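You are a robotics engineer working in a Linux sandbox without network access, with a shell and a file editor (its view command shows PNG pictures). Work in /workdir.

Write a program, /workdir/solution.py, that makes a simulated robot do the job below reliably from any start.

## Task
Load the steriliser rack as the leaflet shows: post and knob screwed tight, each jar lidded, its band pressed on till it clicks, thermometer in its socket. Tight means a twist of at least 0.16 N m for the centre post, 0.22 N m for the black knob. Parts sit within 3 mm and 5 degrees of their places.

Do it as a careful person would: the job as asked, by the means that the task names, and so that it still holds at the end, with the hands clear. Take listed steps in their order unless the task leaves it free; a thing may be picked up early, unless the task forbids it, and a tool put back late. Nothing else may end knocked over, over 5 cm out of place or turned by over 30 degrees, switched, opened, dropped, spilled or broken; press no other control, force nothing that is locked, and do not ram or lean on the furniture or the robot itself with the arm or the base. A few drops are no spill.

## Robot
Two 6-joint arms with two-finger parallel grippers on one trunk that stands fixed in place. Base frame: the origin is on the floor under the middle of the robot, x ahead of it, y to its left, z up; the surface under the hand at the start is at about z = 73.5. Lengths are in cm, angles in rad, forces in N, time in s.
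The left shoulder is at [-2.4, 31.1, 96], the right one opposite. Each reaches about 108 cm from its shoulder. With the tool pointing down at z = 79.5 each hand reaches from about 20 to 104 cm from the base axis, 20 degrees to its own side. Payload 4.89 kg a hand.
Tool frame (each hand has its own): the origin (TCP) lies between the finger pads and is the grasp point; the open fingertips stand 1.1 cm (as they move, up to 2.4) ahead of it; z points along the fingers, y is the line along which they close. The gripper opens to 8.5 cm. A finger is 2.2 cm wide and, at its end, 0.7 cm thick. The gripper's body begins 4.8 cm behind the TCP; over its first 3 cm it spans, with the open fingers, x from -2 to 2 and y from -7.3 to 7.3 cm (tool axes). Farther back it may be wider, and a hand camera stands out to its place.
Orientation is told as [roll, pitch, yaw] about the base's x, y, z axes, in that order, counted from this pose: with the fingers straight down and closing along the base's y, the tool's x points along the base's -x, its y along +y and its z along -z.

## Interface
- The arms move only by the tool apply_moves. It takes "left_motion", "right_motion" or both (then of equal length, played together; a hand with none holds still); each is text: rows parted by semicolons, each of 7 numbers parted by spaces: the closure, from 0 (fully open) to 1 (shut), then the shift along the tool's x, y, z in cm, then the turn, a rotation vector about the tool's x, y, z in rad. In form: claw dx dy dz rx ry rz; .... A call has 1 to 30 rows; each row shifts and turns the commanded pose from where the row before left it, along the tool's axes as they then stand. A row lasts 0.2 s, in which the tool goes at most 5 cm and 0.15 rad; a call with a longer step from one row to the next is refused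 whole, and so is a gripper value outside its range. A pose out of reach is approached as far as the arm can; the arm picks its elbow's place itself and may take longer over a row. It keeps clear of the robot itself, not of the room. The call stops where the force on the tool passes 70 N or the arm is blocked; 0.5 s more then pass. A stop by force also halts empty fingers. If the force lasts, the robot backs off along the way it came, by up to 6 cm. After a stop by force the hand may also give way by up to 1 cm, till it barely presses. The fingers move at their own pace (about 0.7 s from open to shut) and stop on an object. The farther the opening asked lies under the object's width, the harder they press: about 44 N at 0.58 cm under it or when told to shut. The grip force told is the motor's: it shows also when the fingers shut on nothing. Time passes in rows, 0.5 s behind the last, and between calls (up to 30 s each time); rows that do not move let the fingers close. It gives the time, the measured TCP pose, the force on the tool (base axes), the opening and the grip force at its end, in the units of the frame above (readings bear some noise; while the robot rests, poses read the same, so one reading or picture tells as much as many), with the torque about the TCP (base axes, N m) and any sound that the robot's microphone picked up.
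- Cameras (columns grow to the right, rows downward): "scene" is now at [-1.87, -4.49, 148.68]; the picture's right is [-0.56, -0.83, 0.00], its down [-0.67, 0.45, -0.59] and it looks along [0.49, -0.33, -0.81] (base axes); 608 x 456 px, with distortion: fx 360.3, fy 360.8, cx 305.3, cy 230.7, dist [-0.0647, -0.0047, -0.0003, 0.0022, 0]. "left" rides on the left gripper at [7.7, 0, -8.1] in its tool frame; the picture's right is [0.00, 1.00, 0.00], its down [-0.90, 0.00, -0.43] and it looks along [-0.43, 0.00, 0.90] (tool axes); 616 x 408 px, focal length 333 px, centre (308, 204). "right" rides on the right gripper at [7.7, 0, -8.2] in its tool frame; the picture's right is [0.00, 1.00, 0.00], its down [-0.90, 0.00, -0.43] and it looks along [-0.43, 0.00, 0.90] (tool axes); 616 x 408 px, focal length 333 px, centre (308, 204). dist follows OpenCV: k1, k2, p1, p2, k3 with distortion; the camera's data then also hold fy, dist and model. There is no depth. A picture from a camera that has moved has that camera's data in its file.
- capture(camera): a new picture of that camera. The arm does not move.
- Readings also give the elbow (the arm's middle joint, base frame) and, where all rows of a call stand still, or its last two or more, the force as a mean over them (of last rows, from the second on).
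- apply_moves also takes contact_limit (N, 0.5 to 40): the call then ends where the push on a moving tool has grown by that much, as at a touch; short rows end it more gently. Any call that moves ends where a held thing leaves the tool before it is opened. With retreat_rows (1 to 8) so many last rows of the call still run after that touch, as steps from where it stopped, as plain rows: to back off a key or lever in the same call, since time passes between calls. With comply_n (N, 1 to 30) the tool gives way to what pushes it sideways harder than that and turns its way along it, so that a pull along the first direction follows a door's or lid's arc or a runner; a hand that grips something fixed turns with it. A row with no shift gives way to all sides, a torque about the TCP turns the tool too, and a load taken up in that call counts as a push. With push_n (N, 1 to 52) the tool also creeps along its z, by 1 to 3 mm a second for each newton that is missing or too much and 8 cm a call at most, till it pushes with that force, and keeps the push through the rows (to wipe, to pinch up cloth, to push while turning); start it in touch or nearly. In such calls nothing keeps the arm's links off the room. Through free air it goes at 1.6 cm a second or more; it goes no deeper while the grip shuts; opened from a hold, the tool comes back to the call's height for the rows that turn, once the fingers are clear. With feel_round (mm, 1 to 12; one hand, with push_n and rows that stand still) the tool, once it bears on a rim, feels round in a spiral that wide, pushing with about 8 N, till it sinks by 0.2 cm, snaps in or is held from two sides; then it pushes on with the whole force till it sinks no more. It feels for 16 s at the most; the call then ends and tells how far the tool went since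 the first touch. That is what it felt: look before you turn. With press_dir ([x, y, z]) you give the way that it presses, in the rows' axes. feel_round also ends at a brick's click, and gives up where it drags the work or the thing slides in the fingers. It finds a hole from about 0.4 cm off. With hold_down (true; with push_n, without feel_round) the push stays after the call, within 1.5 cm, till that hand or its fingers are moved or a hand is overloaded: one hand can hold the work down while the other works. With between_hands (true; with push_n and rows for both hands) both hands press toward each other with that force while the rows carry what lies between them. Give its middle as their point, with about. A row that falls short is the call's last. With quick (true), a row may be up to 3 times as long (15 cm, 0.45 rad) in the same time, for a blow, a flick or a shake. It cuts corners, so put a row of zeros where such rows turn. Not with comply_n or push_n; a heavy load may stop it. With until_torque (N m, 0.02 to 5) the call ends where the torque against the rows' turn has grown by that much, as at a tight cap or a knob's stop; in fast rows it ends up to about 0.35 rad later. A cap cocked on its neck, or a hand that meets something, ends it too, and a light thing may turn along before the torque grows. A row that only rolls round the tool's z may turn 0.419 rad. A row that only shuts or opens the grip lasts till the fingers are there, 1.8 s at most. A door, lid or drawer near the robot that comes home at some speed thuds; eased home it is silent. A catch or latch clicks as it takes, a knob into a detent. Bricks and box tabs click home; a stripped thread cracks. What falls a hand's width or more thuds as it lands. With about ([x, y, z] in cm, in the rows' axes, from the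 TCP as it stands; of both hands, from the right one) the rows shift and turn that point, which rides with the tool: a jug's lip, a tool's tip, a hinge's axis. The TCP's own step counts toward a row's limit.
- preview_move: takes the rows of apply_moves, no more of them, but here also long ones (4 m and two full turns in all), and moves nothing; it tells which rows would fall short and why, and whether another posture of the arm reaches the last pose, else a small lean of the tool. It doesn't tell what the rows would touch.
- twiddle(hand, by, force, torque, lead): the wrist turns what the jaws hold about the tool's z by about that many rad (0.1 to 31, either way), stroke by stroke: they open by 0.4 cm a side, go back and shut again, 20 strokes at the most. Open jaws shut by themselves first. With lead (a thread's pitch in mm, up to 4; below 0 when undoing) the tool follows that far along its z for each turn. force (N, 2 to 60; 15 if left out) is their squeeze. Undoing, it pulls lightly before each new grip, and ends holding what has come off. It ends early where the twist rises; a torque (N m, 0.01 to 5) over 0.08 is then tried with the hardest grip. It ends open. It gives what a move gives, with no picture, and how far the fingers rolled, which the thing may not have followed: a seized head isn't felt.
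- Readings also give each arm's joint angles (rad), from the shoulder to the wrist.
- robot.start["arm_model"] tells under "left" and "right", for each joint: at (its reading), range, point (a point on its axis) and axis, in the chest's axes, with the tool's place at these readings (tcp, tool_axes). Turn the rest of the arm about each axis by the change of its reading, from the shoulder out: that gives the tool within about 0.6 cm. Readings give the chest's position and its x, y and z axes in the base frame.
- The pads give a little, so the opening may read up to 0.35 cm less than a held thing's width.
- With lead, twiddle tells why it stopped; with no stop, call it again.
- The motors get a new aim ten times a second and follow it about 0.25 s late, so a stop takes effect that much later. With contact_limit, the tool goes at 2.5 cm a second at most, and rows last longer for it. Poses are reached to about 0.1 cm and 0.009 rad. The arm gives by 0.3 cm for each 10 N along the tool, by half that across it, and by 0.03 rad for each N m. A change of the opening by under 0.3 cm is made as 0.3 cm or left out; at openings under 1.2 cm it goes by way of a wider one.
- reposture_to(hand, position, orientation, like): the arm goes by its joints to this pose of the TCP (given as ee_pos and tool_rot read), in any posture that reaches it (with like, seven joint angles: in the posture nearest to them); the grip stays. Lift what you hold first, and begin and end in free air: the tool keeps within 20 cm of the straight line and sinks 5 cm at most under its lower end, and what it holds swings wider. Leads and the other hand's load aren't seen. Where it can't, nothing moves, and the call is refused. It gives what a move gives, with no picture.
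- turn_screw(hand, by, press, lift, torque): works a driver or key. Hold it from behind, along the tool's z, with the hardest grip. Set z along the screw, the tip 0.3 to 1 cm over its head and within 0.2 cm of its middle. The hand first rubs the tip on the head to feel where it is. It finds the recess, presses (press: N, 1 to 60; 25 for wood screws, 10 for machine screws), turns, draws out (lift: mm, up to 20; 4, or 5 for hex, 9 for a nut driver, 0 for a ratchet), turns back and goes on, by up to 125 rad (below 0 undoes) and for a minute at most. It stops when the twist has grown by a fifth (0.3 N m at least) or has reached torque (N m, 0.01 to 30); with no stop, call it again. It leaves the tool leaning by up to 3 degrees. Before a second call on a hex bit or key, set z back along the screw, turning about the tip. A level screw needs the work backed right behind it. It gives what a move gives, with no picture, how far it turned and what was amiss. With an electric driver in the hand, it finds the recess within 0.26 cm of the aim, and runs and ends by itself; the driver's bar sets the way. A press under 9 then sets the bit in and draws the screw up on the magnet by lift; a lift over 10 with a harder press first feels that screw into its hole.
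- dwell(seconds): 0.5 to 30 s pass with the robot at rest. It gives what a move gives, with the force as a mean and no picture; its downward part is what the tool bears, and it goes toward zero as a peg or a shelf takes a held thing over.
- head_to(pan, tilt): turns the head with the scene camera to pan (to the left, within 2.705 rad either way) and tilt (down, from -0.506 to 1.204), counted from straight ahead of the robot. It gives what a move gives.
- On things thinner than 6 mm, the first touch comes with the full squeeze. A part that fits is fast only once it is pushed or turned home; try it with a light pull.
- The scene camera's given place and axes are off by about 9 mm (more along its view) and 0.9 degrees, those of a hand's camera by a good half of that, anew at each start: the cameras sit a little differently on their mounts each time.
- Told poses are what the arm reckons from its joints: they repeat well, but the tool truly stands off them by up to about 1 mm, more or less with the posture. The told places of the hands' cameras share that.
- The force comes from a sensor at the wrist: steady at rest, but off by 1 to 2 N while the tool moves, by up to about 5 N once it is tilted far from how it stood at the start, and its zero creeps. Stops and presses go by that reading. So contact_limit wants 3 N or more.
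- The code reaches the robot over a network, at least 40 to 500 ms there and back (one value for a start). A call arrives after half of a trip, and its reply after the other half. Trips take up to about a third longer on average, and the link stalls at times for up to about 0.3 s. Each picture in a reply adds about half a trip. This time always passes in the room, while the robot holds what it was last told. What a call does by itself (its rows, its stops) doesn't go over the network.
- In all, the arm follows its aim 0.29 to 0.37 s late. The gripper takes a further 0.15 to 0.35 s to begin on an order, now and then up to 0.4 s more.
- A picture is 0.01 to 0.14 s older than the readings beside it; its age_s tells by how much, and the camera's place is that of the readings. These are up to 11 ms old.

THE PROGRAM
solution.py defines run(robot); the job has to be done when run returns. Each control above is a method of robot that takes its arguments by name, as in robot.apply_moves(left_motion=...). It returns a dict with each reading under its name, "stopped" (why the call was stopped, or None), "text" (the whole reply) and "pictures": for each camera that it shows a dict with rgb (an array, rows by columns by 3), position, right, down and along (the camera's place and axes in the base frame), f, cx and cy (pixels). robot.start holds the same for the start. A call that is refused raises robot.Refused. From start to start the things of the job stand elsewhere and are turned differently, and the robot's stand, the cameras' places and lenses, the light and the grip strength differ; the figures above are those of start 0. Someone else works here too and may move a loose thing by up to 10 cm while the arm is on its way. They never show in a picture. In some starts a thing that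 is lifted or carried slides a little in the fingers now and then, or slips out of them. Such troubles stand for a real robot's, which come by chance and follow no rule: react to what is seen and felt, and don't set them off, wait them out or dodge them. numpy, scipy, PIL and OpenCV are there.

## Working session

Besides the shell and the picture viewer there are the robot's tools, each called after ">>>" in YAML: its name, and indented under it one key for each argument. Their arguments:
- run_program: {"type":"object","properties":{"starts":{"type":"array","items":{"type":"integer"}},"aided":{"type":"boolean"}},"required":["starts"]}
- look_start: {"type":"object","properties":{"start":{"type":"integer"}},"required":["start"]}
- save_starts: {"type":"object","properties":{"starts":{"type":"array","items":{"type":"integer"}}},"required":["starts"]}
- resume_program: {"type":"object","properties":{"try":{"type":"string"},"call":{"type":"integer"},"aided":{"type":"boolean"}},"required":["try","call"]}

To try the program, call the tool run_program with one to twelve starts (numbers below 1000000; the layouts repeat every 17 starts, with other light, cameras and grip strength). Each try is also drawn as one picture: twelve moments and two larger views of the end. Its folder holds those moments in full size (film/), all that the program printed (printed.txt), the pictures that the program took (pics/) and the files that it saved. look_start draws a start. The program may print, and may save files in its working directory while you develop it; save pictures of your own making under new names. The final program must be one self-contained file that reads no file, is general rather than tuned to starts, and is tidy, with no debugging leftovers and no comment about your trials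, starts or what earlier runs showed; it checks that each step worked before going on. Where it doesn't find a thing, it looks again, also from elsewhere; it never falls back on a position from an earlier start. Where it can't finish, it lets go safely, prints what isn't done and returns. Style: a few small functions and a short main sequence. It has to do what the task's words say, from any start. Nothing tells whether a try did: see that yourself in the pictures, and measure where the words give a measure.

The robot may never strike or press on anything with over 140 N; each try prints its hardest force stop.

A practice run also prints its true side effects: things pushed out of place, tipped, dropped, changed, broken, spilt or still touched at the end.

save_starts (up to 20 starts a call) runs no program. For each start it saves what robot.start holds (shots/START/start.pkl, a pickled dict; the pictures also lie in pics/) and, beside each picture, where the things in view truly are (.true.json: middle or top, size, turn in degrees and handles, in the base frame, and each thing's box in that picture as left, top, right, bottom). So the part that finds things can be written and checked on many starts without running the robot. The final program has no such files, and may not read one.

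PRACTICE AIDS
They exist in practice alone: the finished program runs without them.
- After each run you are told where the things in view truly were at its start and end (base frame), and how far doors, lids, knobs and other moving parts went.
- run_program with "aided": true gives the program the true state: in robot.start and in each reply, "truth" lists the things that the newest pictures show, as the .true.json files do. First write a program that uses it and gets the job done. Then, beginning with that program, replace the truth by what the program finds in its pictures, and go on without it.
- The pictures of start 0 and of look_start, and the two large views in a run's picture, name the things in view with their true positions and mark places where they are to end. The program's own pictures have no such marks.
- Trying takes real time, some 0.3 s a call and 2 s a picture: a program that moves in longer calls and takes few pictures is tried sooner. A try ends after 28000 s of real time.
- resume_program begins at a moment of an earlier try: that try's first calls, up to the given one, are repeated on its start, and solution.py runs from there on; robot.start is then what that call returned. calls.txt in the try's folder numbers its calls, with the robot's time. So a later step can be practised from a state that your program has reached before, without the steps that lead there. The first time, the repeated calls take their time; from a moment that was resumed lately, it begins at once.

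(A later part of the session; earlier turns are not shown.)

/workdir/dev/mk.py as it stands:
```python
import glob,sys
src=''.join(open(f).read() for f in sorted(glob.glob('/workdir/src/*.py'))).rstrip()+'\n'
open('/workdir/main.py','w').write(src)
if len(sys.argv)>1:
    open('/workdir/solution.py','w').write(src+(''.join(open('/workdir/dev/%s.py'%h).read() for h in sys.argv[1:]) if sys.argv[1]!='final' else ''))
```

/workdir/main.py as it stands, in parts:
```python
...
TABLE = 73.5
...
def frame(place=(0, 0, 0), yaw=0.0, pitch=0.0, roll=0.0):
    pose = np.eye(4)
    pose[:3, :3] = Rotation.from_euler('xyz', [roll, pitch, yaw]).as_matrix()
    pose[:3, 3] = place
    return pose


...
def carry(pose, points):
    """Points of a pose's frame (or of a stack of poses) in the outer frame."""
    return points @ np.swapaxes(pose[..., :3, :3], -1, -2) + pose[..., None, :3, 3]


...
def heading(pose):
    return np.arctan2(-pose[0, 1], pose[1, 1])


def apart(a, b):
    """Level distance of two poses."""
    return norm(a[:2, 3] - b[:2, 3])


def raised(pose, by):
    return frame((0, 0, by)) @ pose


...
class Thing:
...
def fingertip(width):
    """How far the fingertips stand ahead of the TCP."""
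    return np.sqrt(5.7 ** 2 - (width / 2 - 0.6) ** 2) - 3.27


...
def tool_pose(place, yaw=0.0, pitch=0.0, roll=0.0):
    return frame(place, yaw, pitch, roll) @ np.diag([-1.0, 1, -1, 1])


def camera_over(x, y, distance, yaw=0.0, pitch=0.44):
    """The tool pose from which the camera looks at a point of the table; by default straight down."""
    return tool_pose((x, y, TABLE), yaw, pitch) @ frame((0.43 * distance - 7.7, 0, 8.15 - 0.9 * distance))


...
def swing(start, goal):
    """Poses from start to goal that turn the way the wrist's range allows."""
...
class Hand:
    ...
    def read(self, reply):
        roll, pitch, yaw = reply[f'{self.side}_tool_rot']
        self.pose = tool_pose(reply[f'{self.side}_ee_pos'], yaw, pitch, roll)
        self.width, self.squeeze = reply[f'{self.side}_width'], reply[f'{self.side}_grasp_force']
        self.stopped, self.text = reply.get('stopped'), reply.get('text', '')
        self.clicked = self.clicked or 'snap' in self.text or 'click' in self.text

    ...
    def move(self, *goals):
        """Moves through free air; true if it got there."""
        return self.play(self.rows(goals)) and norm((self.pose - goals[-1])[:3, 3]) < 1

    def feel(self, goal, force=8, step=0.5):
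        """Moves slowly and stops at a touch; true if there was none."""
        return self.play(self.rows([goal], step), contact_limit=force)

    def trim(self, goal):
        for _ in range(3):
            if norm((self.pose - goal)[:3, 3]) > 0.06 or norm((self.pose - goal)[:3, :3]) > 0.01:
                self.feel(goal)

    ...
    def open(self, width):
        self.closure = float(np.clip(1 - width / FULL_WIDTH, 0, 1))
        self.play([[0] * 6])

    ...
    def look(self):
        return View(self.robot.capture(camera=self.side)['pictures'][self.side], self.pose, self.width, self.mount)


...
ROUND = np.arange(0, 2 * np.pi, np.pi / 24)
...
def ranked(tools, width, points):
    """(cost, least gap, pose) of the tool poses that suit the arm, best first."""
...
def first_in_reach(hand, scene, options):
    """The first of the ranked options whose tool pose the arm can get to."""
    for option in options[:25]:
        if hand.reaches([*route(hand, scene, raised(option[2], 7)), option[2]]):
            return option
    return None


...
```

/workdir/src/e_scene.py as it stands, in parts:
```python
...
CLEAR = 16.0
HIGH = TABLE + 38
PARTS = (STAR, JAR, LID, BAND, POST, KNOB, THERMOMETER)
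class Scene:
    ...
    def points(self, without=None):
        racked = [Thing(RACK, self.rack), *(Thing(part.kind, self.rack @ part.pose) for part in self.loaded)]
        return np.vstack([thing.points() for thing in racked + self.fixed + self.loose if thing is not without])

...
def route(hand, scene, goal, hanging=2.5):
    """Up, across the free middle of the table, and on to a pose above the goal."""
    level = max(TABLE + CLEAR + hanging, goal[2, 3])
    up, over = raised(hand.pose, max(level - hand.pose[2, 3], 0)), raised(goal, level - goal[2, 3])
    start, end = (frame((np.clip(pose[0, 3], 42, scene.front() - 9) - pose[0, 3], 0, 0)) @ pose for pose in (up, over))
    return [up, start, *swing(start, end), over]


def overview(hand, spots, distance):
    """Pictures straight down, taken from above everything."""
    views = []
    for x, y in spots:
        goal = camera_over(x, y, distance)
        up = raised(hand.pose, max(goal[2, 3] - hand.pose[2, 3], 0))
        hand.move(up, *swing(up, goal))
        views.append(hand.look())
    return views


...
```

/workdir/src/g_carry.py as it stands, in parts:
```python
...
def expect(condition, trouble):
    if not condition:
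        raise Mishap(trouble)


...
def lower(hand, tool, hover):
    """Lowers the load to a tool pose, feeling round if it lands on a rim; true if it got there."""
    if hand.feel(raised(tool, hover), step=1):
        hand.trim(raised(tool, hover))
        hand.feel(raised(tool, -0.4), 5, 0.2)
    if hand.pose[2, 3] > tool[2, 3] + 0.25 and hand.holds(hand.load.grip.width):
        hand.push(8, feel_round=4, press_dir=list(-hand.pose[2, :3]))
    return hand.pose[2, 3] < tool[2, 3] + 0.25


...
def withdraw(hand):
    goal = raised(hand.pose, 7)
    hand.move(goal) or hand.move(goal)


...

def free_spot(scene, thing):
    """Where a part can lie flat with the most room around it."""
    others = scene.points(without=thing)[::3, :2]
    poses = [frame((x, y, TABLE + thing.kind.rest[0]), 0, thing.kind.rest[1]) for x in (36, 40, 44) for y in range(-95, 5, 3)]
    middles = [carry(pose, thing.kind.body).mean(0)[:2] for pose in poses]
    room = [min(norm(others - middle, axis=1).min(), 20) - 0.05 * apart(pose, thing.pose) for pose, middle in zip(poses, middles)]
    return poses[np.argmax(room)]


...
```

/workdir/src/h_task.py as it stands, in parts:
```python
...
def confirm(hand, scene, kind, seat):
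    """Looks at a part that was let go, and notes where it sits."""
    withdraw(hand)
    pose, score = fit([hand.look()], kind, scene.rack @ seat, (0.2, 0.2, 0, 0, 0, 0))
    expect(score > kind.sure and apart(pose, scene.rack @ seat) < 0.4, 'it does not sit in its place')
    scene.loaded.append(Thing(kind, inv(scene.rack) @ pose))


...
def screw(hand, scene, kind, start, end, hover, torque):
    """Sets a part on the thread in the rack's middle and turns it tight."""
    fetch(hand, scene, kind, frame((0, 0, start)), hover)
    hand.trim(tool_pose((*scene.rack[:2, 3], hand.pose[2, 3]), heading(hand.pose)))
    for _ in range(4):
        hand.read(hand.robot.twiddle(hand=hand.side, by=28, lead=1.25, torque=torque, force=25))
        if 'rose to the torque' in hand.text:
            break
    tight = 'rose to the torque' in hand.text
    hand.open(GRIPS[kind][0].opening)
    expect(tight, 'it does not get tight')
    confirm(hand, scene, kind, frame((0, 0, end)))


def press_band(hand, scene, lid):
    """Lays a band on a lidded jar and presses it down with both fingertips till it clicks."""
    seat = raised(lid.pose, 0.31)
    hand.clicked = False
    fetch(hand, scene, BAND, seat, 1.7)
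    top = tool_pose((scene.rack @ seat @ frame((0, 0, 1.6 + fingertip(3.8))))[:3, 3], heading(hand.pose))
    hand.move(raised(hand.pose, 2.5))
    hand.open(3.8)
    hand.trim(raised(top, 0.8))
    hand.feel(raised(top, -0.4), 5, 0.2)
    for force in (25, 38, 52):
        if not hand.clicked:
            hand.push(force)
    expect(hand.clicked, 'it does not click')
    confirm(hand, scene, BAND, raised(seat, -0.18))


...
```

View /workdir/tmp/m.png

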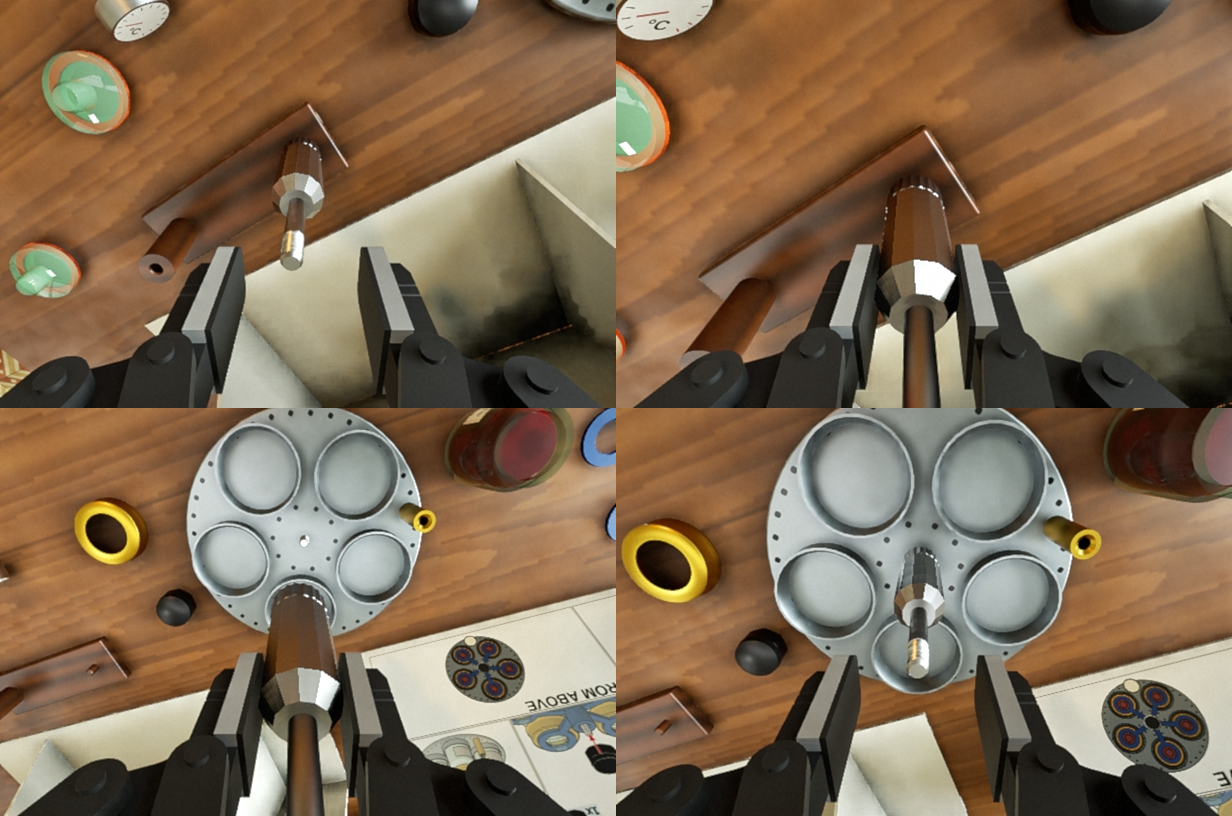

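```bash
cd /workdir && python - <<'EOF'
def sub(p,a,b):
    p='/workdir/src/'+p; s=open(p).read(); assert a in s,(p,a); open(p,'w').write(s.replace(a,b))
sub('e_scene.py','HIGH = TABLE + 38','HIGH = TABLE + 29.5')
sub('e_scene.py','''    """Pictures straight down, taken from above everything."""
    views = []
    for x, y in spots:
        goal = camera_over(x, y, distance)
        up = raised(hand.pose, max(goal[2, 3] - hand.pose[2, 3], 0))
        hand.move(up, *swing(up, goal))
        views.append(hand.look())
''','''    """Pictures from above everything, as straight down as the arm's reach allows."""
    views = []
    for x, y in spots:
        up = raised(hand.pose, max(HIGH - hand.pose[2, 3], 0))
        paths = [[up, *swing(up, camera_over(x, y, distance, 0, pitch))] for pitch in (0.44, 0.3, 0.15, 0)]
        hand.move(*next(filter(hand.reaches, paths), paths[-1]))
        views.append(hand.look())
''')
sub('g_carry.py','''    goal = raised(hand.pose, 7)
''','''    goal = raised(hand.pose, np.clip(HIGH - hand.pose[2, 3], 0, 7))
''')
sub('g_carry.py','feel_round=4','feel_round=6')
sub('g_carry.py','''def free_spot(''','''def touch(hand, scene, spot, width):
    """Sets the fingertips down on a spot of the rack; gives how far above it they landed."""
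    tools = [tool_pose(carry(scene.rack, spot[None])[0] + [0, 0, fingertip(width) + 1], yaw) for yaw in ROUND]
    option = first_in_reach(hand, scene, ranked(tools, width, scene.points()))
    expect(option and hand.move(*route(hand, scene, option[2])), 'the fingers cannot get to it')
    hand.open(width)
    hand.feel(option[2], 5)
    hand.trim(option[2])
    hand.feel(raised(option[2], -1.6), 5, 0.2)
    return hand.pose[2, 3] - option[2][2, 3] + 1


def free_spot(''')
sub('h_task.py','''    confirm(hand, scene, kind, frame((0, 0, end)))
''','''    height = touch(hand, scene, np.array([0, 0, end + kind.body[:, 2].max()]), 0.6)
    print('touch', height)
    withdraw(hand)
    scene.loaded.append(Thing(kind, frame((0, 0, end))))
''')
sub('h_task.py','''    top = tool_pose((scene.rack @ seat @ frame((0, 0, 1.6 + fingertip(3.8))))[:3, 3], heading(hand.pose))
    hand.move(raised(hand.pose, 2.5))
    hand.open(3.8)
    hand.trim(raised(top, 0.8))
    hand.feel(raised(top, -0.4), 5, 0.2)
''','''    height = touch(hand, scene, seat[:3, 3] + [0, 0, 1.6], 3.8)
    print('touch band', height)
''')
sub('h_task.py','''    expect(score > kind.sure and apart(pose, scene.rack @ seat) < 0.4, 'it does not sit in its place')
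''','''    if not (score > kind.sure and apart(pose, scene.rack @ seat) < 0.4):
        print('UNCONFIRMED', kind.name, score)
        pose = scene.rack @ seat
''')
EOF
python dev/mk.py hook
```

```text
(no output)
```

>>> run_program:
  starts: [1,4]
  aided: true

```text
start 1: the program ran to its end; ended at 1536 s after 606 calls; force stops 0; side effects: none; picture: runs/016_start1/film.png
truly, at the start (base frame, cm): steriliser rack middle [67.9, -44.9, 76.3], turned 178.0 degrees; jar of cherries middle [52.1, -29.5, 77.2], turned -171.0 degrees; jar of cherries middle [40.6, -23.6, 77.2], turned 53.0 degrees; jar of cherries middle [52.6, -13.1, 77.2], turned -36.0 degrees; jar of cherries middle [42.7, -9.0, 77.2], turned -50.0 degrees; jar of cherries middle [65.2, -29.0, 77.2], turned -98.0 degrees; glass lid middle [72.4, -93.2, 75.0], turned -95.0 degrees; glass lid middle [64.2, -79.9, 75.0], turned -39.0 degrees; glass lid middle [43.0, -93.0, 75.0], turned 127.0 degrees; glass lid middle [43.0, -76.9, 75.0], turned 24.0 degrees; glass lid middle [52.9, -82.4, 75.0], turned 2.0 degrees; blue hold-down star middle [70.0, -12.1, 74.8], turned -54.0 degrees; dial thermometer middle [56.5, -74.1, 74.6], turned 57.0 degrees; brass band middle [37.1, -56.1, 74.3], turned -165.0 degrees; brass band middle [62.4, -61.1, 74.3], turned 96.0 degrees; brass band middle [49.0, -39.1, 74.3], turned 177.0 degrees
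truly, at the end (base frame, cm): steriliser rack middle [67.8, -45.0, 76.3], turned 178.0 degrees; jar of cherries middle [74.1, -47.3, 78.4], turned -152.0 degrees; jar of cherries middle [67.6, -51.7, 78.4], turned 120.0 degrees; jar of cherries middle [72.0, -39.9, 78.4], turned -143.0 degrees; jar of cherries middle [64.2, -39.5, 78.4], turned -84.0 degrees; jar of cherries middle [61.5, -46.7, 78.4], turned -47.0 degrees; glass lid middle [64.3, -39.5, 83.0], turned -59.0 degrees; glass lid middle [61.6, -46.7, 83.0], turned -11.0 degrees; glass lid middle [74.0, -47.3, 83.0], turned 177.0 degrees; glass lid middle [72.0, -39.9, 83.0], turned 88.0 degrees; blue hold-down star middle [68.4, -45.2, 84.5], turned -111.0 degrees; dial thermometer middle [80.2, -23.8, 74.6], turned 7.0 degrees; centre post middle [67.8, -45.0, 80.9], turned -63.0 degrees; brass band middle [72.0, -39.9, 82.4], turned -71.0 degrees; brass band middle [61.5, -46.7, 82.4], turned 81.0 degrees; brass band middle [67.6, -51.7, 82.4], turned 98.0 degrees
post: it is not to be seen
touch -0.24306263323508404
touch band -0.040737615136634986
touch band -0.06073761513663101
touch band -0.0507376151366401
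touch band -0.040737615136634986
touch band -0.06073761513663101
touch 0.006937366764915964
UNCONFIRMED thermometer 0.1737710026933289
The rack is loaded.
calls 606 real 1887 s

start 4: the program ran to its end; ended at 1501 s after 610 calls; force stops 0; side effects: none; picture: runs/016_start4/film.png
truly, at the start (base frame, cm): steriliser rack middle [53.6, -41.0, 76.3], turned -90.0 degrees; jar of cherries middle [31.3, -25.4, 77.2], turned 80.0 degrees; jar of cherries middle [46.1, -15.1, 77.2], turned -110.0 degrees; jar of cherries middle [25.8, -3.4, 77.2], turned 158.0 degrees; jar of cherries middle [39.0, 7.4, 77.2], turned 73.0 degrees; jar of cherries middle [49.8, -23.9, 77.2], turned -83.0 degrees; glass lid middle [34.7, -65.7, 75.0], turned -103.0 degrees; glass lid middle [63.9, -60.5, 75.0], turned -89.0 degrees; glass lid middle [25.5, -88.6, 75.0], turned -80.0 degrees; glass lid middle [45.6, -69.9, 75.0], turned 125.0 degrees; glass lid middle [39.0, -90.9, 75.0], turned -164.0 degrees; blue hold-down star middle [60.0, -7.1, 74.8], turned -54.0 degrees; dial thermometer middle [52.2, -65.3, 74.6], turned -167.0 degrees; centre post middle [62.4, -68.3, 80.9], turned -83.0 degrees; brass band middle [37.3, -45.4, 74.3], turned 173.0 degrees; brass band middle [31.4, -75.8, 74.3], turned 176.0 degrees
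truly, at the end (base frame, cm): steriliser rack middle [53.5, -40.9, 76.3], turned -90.0 degrees; jar of cherries middle [55.6, -34.7, 78.4], turned -8.0 degrees; jar of cherries middle [55.5, -47.3, 78.4], turned 159.0 degrees; jar of cherries middle [60.2, -41.0, 78.4], turned 78.0 degrees; jar of cherries middle [48.2, -37.0, 78.4], turned 28.0 degrees; jar of cherries middle [48.2, -44.7, 78.4], turned 23.0 degrees; glass lid middle [55.7, -34.7, 83.0], turned -19.0 degrees; glass lid middle [55.6, -47.3, 83.0], turned -82.0 degrees; glass lid middle [60.2, -40.9, 83.0], turned -12.0 degrees; glass lid middle [48.2, -44.7, 83.0], turned 163.0 degrees; glass lid middle [48.2, -37.1, 83.0], turned -101.0 degrees; blue hold-down star middle [54.0, -40.9, 84.5], turned -90.0 degrees; dial thermometer middle [42.9, -40.8, 79.4], turned 5.0 degrees; centre post middle [53.5, -40.9, 80.9], turned -56.0 degrees; brass band middle [48.2, -44.7, 82.4], turned -136.0 degrees; brass band middle [55.6, -34.7, 82.4], turned -34.0 degrees
touch -0.2348546762769388
jar: it is not where it was
touch band -0.13252965817849827
touch band -0.14252965817848917
touch band -0.12252965817849315
touch band -0.11252965817848803
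touch band -0.13252965817849827
touch -0.05485467627694618
UNCONFIRMED thermometer 0.04221566196750192
The rack is loaded.
calls 610 real 1887 s
```

```bash
cd /workdir; for s in 1 4; do sed -n '/== thermometer/,$p' runs/016_start$s/log.txt | cut -c1-300; done
```

```text
== thermometer put
542 move<overview<inspect<fetch  [57.89 -87.96 104.79] [0.00 0.44 0.01] F [-1 1 0] w 0.64 0 t1420/1778
545 move<overview<inspect<fetch  [57.74 -59.97 104.69] [-0.01 0.44 -0.01] F [0 0 1] w 0.64 0 t1423/1781
547 preview: right hand would fall short: row 2 (row 2: joint 3 at its end (1 is at the shoulder); short by 1.2 cm and 0.0 rad; no clear posture reaches the last pose from h
549 move<overview<inspect<fetch  [70.82 -73.89 104.84] [0.00 0.30 -0.00] F [0 -0 0] w 0.64 0 t1427/1785
   fit thermometer measure<relocate<inspect<fetch<put v550 [50.12 -74.26 73.82] lean 82.0 moved [-0.07 0.03 0.10] score 0.80 err [0.25 0.08 0.16] tilt 83
   choose ('thermometer', 'cost 43.33 gap -3.58', '[63.61 -73.78 76.63]', 'yaw 0.04', 'sin pitch 0.67', 12.68, 0.9)
   choose ('thermometer', 'cost 0.02 gap 12.52', '[62.67 -73.81 77.60]', 'yaw 0.04', 'sin pitch 0.00', 12.68, 0.3)
553 open<take<lay_free<fetch  [70.86 -73.92 104.84] [0.00 0.30 -0.00] F [0 1 0] w 4.81 0 t1432/1788
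554 move<take<lay_free<fetch  [62.70 -73.83 91.99] [-0.00 -0.00 0.04] F [1 1 -0] w 4.81 0 t1434/1790
555 feel<take<lay_free<fetch {'contact_limit': 8} [62.69 -73.83 84.65] [-0.00 0.00 0.04] F [0 1 0] w 4.81 0 t1438/1793
   fit thermometer measure<relocate<take<lay_free<fetch v556 [50.12 -74.26 73.79] lean 82.0 moved [-0.00 -0.00 -0.03] score 0.82 err [0.25 0.06 0.12] tilt 83
557 feel<trim<take<lay_free {'contact_limit': 8} [62.67 -73.83 84.49] [0.00 -0.00 0.03] F [1 1 0] w 4.81 0 t1440/1795
558 feel<trim<take<lay_free {'contact_limit': 8} [62.67 -73.82 84.51] [0.00 0.01 0.03] F [1 1 0] w 4.81 0 t1442/1796
559 feel<trim<take<lay_free {'contact_limit': 8} [62.68 -73.89 84.66] [0.00 -0.00 0.04] F [1 1 0] w 4.81 0 t1443/1797
560 feel<take<lay_free<fetch {'contact_limit': 8} [62.69 -73.88 77.64] [-0.00 0.00 0.03] F [1 1 0] w 4.81 0 t1447/1800
561 feel<trim<take<lay_free {'contact_limit': 8} [62.70 -73.88 77.50] [-0.00 0.00 0.03] F [1 0 0] w 4.81 0 t1449/1801
562 feel<trim<take<lay_free {'contact_limit': 8} [62.60 -73.83 77.60] [-0.00 0.00 0.03] F [1 1 0] w 4.81 0 t1450/1802
563 feel<trim<take<lay_free {'contact_limit': 8} [62.73 -73.80 77.53] [0.01 0.00 0.03] F [1 1 0] w 4.81 0 t1451/1803
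564 open<take<lay_free<fetch  [62.73 -73.79 77.55] [0.00 0.00 0.03] F [0 1 1] w 3.61 43 t1454/1805
   fit thermometer in_fingers<take<lay_free<fetch<put v565 [50.99 -74.08 72.55] lean 81.1 moved [0.88 0.12 -1.24] score 0.43 err [1.11 0.24 -1.01] tilt 83
566 take<lay_free<fetch<put  [62.65 -73.84 81.51] [0.01 0.00 0.03] F [0 1 -1] w 3.61 44 t1457/1809
568 move<bring<lay_free<fetch  [56.67 -73.97 93.37] [0.00 0.01 -0.00] F [1 1 -1] w 3.61 43 t1460/1812
569 feel<lay_free<fetch<put {'contact_limit': 5} [56.66 -74.00 78.90] [0.00 0.01 -0.00] F [1 0 -0] w 3.61 44 t1467/1820
570 feel<lay_free<fetch<put {'contact_limit': 4} [56.70 -74.00 77.54] [0.01 0.01 -0.00] F [1 1 1] w 3.61 44 t1470/1823 stopped in row 9 (right hand): the force on the tool changed by as much as 
571 open<release<lay_free<fetch  [56.70 -74.00 77.55] [0.01 0.01 -0.00] F [1 1 0] w 4.97 0 t1471/1825
572 move<withdraw<lay_free<fetch  [56.68 -73.98 84.54] [0.01 0.01 -0.00] F [1 1 0] w 4.97 0 t1473/1826
574 move<overview<inspect<fetch  [51.62 -87.99 104.75] [0.00 0.44 0.00] F [-0 0 0] w 4.97 0 t1476/1828
577 move<overview<inspect<fetch  [51.58 -59.96 104.62] [-0.00 0.45 -0.00] F [-0 0 -0] w 4.97 0 t1480/1831
580 move<overview<inspect<fetch  [70.58 -73.94 104.80] [-0.00 0.44 0.00] F [-0 1 -0] w 4.97 0 t1483/1834
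   fit thermometer measure<relocate<inspect<fetch<put v581 [43.95 -74.06 73.91] lean 83.4 moved [-0.11 -0.09 0.06] score 0.79 err [0.20 0.15 0.08] tilt 83
   choose ('thermometer', 'cost 0.91 gap 0.95', '[57.49 -73.84 76.41]', 'yaw 0.02', 'sin pitch 0.67', 12.68, 0.9)
583 open<take<fetch<put  [70.58 -73.95 104.77] [-0.01 0.44 0.00] F [-0 1 0] w 4.97 0 t1486/1836
584 move<take<fetch<put  [57.54 -73.70 92.03] [0.01 0.74 0.02] F [-0 1 1] w 4.97 0 t1488/1838
585 feel<take<fetch<put {'contact_limit': 8} [57.48 -73.88 83.40] [0.00 0.74 0.02] F [-1 1 0] w 4.97 0 t1493/1842
   fit thermometer measure<relocate<take<fetch<put v586 [44.06 -74.10 73.92] lean 83.2 moved [0.11 -0.04 0.01] score 0.76 err [0.31 0.12 0.11] tilt 83
587 feel<trim<take<fetch {'contact_limit': 8} [57.62 -73.84 83.40] [0.00 0.74 0.02] F [-1 1 0] w 4.97 0 t1495/1843
588 feel<trim<take<fetch {'contact_limit': 8} [57.59 -73.83 83.53] [-0.01 0.73 0.01] F [-1 0 -0] w 4.97 0 t1496/1844
589 feel<trim<take<fetch {'contact_limit': 8} [57.58 -73.94 83.43] [0.00 0.74 0.02] F [-1 0 0] w 4.97 0 t1498/1845
590 feel<take<fetch<put {'contact_limit': 8} [57.67 -73.78 76.41] [0.00 0.74 0.02] F [-1 1 1] w 4.97 0 t1502/1848
591 feel<trim<take<fetch {'contact_limit': 8} [57.59 -73.83 76.43] [0.00 0.73 0.02] F [-1 0 0] w 4.97 0 t1503/1849
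592 feel<trim<take<fetch {'contact_limit': 8} [57.60 -73.84 76.54] [0.00 0.74 0.02] F [-1 1 0] w 4.97 0 t1504/1850
593 feel<trim<take<fetch {'contact_limit': 8} [57.54 -73.91 76.43] [0.00 0.74 0.02] F [-1 1 0] w 4.97 0 t1506/1851
594 open<take<fetch<put  [57.54 -73.91 76.43] [-0.00 0.74 0.02] F [-0 1 0] w 3.61 43 t1509/1854
   fit thermometer in_fingers<take<fetch<put<persist v595 [43.99 -74.08 73.88] lean 83.2 moved [-0.07 0.07 -0.04] score 0.56 err [0.24 0.03 0.07] tilt 83
596 take<fetch<put<persist  [57.50 -73.88 80.43] [-0.00 0.74 0.02] F [-1 1 -1] w 3.61 44 t1511/1857
598 move<bring<set_in<fetch  [67.44 -35.58 103.16] [0.00 -0.72 -0.05] F [3 2 -1] w 3.61 44 t1516/1862
   fit rack find_rack<set_in<fetch<put<persist v599 [68.63 -44.72 73.55] lean 0.0 moved [0.67 0.26 0.00] score 0.03 err [0.83 0.28 0.10] tilt 0
   fit rack find_rack<set_in<fetch<put<persist v599 [89.61 -34.53 73.55] lean 0.0 moved [0.11 -0.53 0.00] score 0.04 err [21.81 10.47 0.10] tilt 0
   fit thermometer in_fingers<set_in<fetch<put<persist v599 [66.11 -35.04 89.62] lean 7.4 moved [-2.29 0.58 0.14] score 0.37 err [-1.53 0.51 0.47] tilt 1
600 feel<lower<set_in<fetch {'contact_limit': 8} [67.95 -36.10 93.66] [0.00 -0.84 -0.05] F [3 2 -2] w 3.61 43 t1522/1870
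601 feel<trim<lower<set_in {'contact_limit': 8} [68.00 -36.15 93.67] [-0.00 -0.85 -0.05] F [4 2 -2] w 3.61 44 t1524/1871
602 feel<lower<set_in<fetch {'contact_limit': 5} [67.96 -36.09 88.50] [0.00 -0.85 -0.05] F [4 2 -0] w 3.61 44 t1530/1879 stopped in row 29 (right hand): the force on the tool changed by as much as
603 open<release<fetch<put  [68.04 -36.14 88.52] [0.00 -0.84 -0.05] F [3 2 -1] w 4.97 0 t1532/1883 heard: thud
604 move<withdraw<confirm<put  [67.96 -36.19 95.51] [0.00 -0.84 -0.05] F [4 3 -1] w 4.97 0 t1534/1885
   fit thermometer confirm<put<persist<persist<run v605 [68.48 -35.59 74.75] lean 0.0 moved [0.05 0.11 0.00] score 0.17 err [-11.72 -11.79 6.85] tilt 83
606 move<run<run<<module>  [67.99 -36.13 102.96] [0.00 -0.84 -0.05] F [3 2 -2] w 4.97 0 t1536/1887
== thermometer put
549 move<overview<inspect<fetch  [51.07 -77.83 104.75] [0.01 0.44 0.00] F [-0 -1 -1] w 0.56 0 t1384/1778
552 move<overview<inspect<fetch  [51.04 -49.83 104.62] [-0.01 0.44 -0.01] F [-0 -1 -1] w 0.56 0 t1388/1781
555 move<overview<inspect<fetch  [69.93 -63.81 104.70] [0.00 0.44 -0.00] F [-0 -1 -0] w 0.56 0 t1391/1784
   fit thermometer measure<relocate<inspect<fetch<put v556 [55.20 -71.29 74.08] lean 83.9 moved [-0.02 0.05 0.06] score 0.76 err [0.20 0.06 0.19] tilt 83
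   choose ('thermometer', 'cost 3.28 gap -0.31', '[49.49 -58.99 76.46]', 'yaw 2.01', 'sin pitch 0.67', 12.68, 0.9)
   choose ('thermometer', 'cost 0.01 gap 4.69', '[52.27 -64.97 76.64]', 'yaw -1.14', 'sin pitch 0.00', 7, 0.6)
559 open<take<lay_free<fetch  [69.97 -63.85 104.67] [0.00 0.44 -0.00] F [-1 -1 -1] w 1.76 0 t1395/1787
560 move<take<lay_free<fetch  [52.29 -64.91 92.07] [0.00 0.00 -1.14] F [1 -0 -2] w 1.76 0 t1398/1790
561 feel<take<lay_free<fetch {'contact_limit': 8} [52.25 -65.07 83.55] [0.00 0.00 -1.14] F [-0 -1 -1] w 1.76 0 t1403/1793
   fit thermometer measure<relocate<take<lay_free<fetch v562 [55.19 -71.28 74.09] lean 84.3 moved [-0.01 0.00 0.01] score 0.72 err [0.19 0.07 0.16] tilt 83
563 feel<trim<take<lay_free {'contact_limit': 8} [52.25 -64.92 83.66] [-0.01 -0.00 -1.13] F [0 -1 -2] w 1.76 0 t1405/1796
564 feel<trim<take<lay_free {'contact_limit': 8} [52.26 -64.92 83.56] [-0.01 -0.00 -1.14] F [0 -1 -1] w 1.76 0 t1406/1797
565 feel<take<lay_free<fetch {'contact_limit': 8} [52.32 -64.97 76.61] [0.00 -0.00 -1.14] F [-0 -1 -1] w 1.76 0 t1410/1799
566 feel<trim<take<lay_free {'contact_limit': 8} [52.20 -64.98 76.64] [0.01 -0.01 -1.13] F [0 -1 -1] w 1.76 0 t1411/1800
567 feel<trim<take<lay_free {'contact_limit': 8} [52.30 -64.89 76.54] [0.00 0.00 -1.14] F [0 -1 -1] w 1.76 0 t1412/1801
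568 feel<trim<take<lay_free {'contact_limit': 8} [52.21 -65.00 76.66] [-0.00 -0.01 -1.14] F [-0 -1 -2] w 1.76 0 t1414/1802
569 open<take<lay_free<fetch  [52.22 -64.99 76.65] [-0.00 -0.01 -1.14] F [0 -0 -2] w 0.6 42 t1416/1804
   fit thermometer in_fingers<take<lay_free<fetch<put v570 [54.99 -70.81 76.24] lean 88.5 moved [-0.16 0.50 2.15] score 0.46 err [-0.13 0.57 1.81] tilt 83
571 take<lay_free<fetch<put  [52.23 -65.02 80.58] [-0.01 -0.01 -1.14] F [-0 -1 -3] w 0.6 42 t1418/1807
573 move<bring<lay_free<fetch  [42.73 -89.00 92.51] [-0.00 0.02 3.14] F [-0 -0 -2] w 0.6 43 t1424/1813
574 feel<lay_free<fetch<put {'contact_limit': 5} [42.90 -88.91 77.92] [-0.00 0.02 3.14] F [0 -1 -2] w 0.6 42 t1430/1821
575 feel<lay_free<fetch<put {'contact_limit': 4} [42.91 -88.95 76.60] [-0.00 0.02 3.14] F [-1 -1 -0] w 0.6 42 t1433/1825 stopped in row 9 (right hand): the force on the tool changed by as much as 
576 open<release<lay_free<fetch  [42.91 -88.95 76.61] [-0.00 0.02 3.14] F [-0 -0 -2] w 1.88 0 t1435/1826
577 move<withdraw<lay_free<fetch  [42.84 -88.98 83.60] [-0.01 0.02 3.14] F [-0 -0 -2] w 1.88 0 t1436/1828
579 move<overview<inspect<fetch  [43.64 -102.99 104.75] [0.00 0.45 0.00] F [-0 -0 -0] w 1.88 0 t1444/1833
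582 move<overview<inspect<fetch  [43.57 -74.92 104.72] [-0.00 0.44 0.00] F [-0 -1 -1] w 1.88 0 t1447/1836
585 move<overview<inspect<fetch  [62.49 -89.00 104.73] [0.00 0.44 0.00] F [-0 -1 -0] w 1.88 0 t1450/1839
   fit thermometer measure<relocate<inspect<fetch<put v586 [36.21 -88.77 74.03] lean 83.5 moved [0.18 0.17 0.19] score 0.79 err [0.26 0.09 0.19] tilt 83
   choose ('thermometer', 'cost 8.84 gap -0.83', '[49.75 -89.05 76.51]', 'yaw -0.02', 'sin pitch 0.67', 12.68, 0.9)
588 open<take<fetch<put  [62.46 -89.04 104.68] [0.00 0.44 0.00] F [-1 -0 -0] w 4.88 0 t1453/1841
589 move<take<fetch<put  [49.70 -89.00 92.04] [-0.00 0.74 -0.03] F [-0 -1 0] w 4.88 0 t1456/1843
590 feel<take<fetch<put {'contact_limit': 8} [49.77 -89.00 83.53] [0.00 0.75 -0.02] F [-1 -1 0] w 4.88 0 t1460/1846
   fit thermometer measure<relocate<take<fetch<put v591 [36.26 -88.78 74.01] lean 83.4 moved [0.05 -0.01 -0.02] score 0.76 err [0.31 0.08 0.18] tilt 83
592 feel<trim<take<fetch {'contact_limit': 8} [49.79 -89.15 83.46] [0.00 0.73 -0.02] F [-0 -1 1] w 4.88 0 t1462/1849
593 feel<trim<take<fetch {'contact_limit': 8} [49.78 -88.97 83.57] [0.00 0.73 -0.02] F [-0 -1 0] w 4.88 0 t1463/1849
594 feel<trim<take<fetch {'contact_limit': 8} [49.77 -89.07 83.47] [-0.01 0.74 -0.03] F [-1 -1 0] w 4.88 0 t1465/1850
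595 feel<take<fetch<put {'contact_limit': 8} [49.80 -89.08 76.44] [-0.00 0.74 -0.03] F [-0 -1 1] w 4.88 0 t1468/1853
596 feel<trim<take<fetch {'contact_limit': 8} [49.81 -89.09 76.56] [0.00 0.73 -0.01] F [-0 -1 1] w 4.88 0 t1470/1854
597 feel<trim<take<fetch {'contact_limit': 8} [49.83 -89.05 76.46] [0.00 0.74 -0.02] F [-0 -1 1] w 4.88 0 t1471/1855
598 feel<trim<take<fetch {'contact_limit': 8} [49.81 -89.06 76.57] [-0.01 0.74 -0.03] F [-1 -1 0] w 4.88 0 t1472/1856
599 open<take<fetch<put  [49.81 -89.05 76.57] [-0.00 0.74 -0.03] F [-0 -1 1] w 3.6 44 t1475/1858
   fit thermometer in_fingers<take<fetch<put<persist v600 [35.58 -88.67 73.13] lean 88.3 moved [-0.68 0.10 -0.88] score 0.79 err [-0.33 0.19 -1.27] tilt 83
601 take<fetch<put<persist  [49.81 -89.05 80.54] [-0.00 0.74 -0.03] F [-0 -1 -0] w 3.6 44 t1478/1861
603 move<bring<set_in<fetch  [43.32 -40.15 103.20] [0.01 -0.72 -0.79] F [1 -0 -1] w 3.6 45 t1483/1867
   fit rack find_rack<set_in<fetch<put<persist v604 [53.08 -41.67 73.60] lean 0.0 moved [-0.53 -0.81 0.00] score 0.04 err [-0.42 -0.77 0.15] tilt 0
   fit rack find_rack<set_in<fetch<put<persist v604 [80.53 -53.72 73.60] lean 0.0 moved [0.03 -0.22 0.00] score 0.05 err [27.03 -12.82 0.15] tilt 0
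   fit thermometer in_fingers<set_in<fetch<put<persist v604 [45.89 -42.19 89.46] lean 9.3 moved [1.82 -1.29 0.01] score 0.22 err [1.02 -0.41 0.27] tilt 1
605 feel<lower<set_in<fetch {'contact_limit': 8} [43.36 -40.37 94.17] [0.01 -0.56 -0.79] F [1 0 -1] w 3.6 44 t1488/1874
606 feel<lower<set_in<fetch {'contact_limit': 5} [43.50 -40.51 88.45] [-0.00 -0.56 -0.79] F [1 0 -1] w 3.6 44 t1495/1882
607 open<release<fetch<put  [43.48 -40.49 88.47] [-0.00 -0.56 -0.79] F [1 0 -1] w 4.84 0 t1497/1884
608 move<withdraw<confirm<put  [43.39 -40.53 95.43] [-0.00 -0.56 -0.79] F [1 0 -2] w 4.84 0 t1498/1885
   fit thermometer confirm<put<persist<persist<run v609 [44.24 -40.31 74.80] lean 0.0 moved [-0.08 0.51 0.00] score 0.04 err [1.34 0.49 2.10] tilt 29
610 move<run<run<<module>  [43.45 -40.58 103.03] [-0.00 -0.56 -0.79] F [1 -1 -1] w 4.84 0 t1500/1887
```

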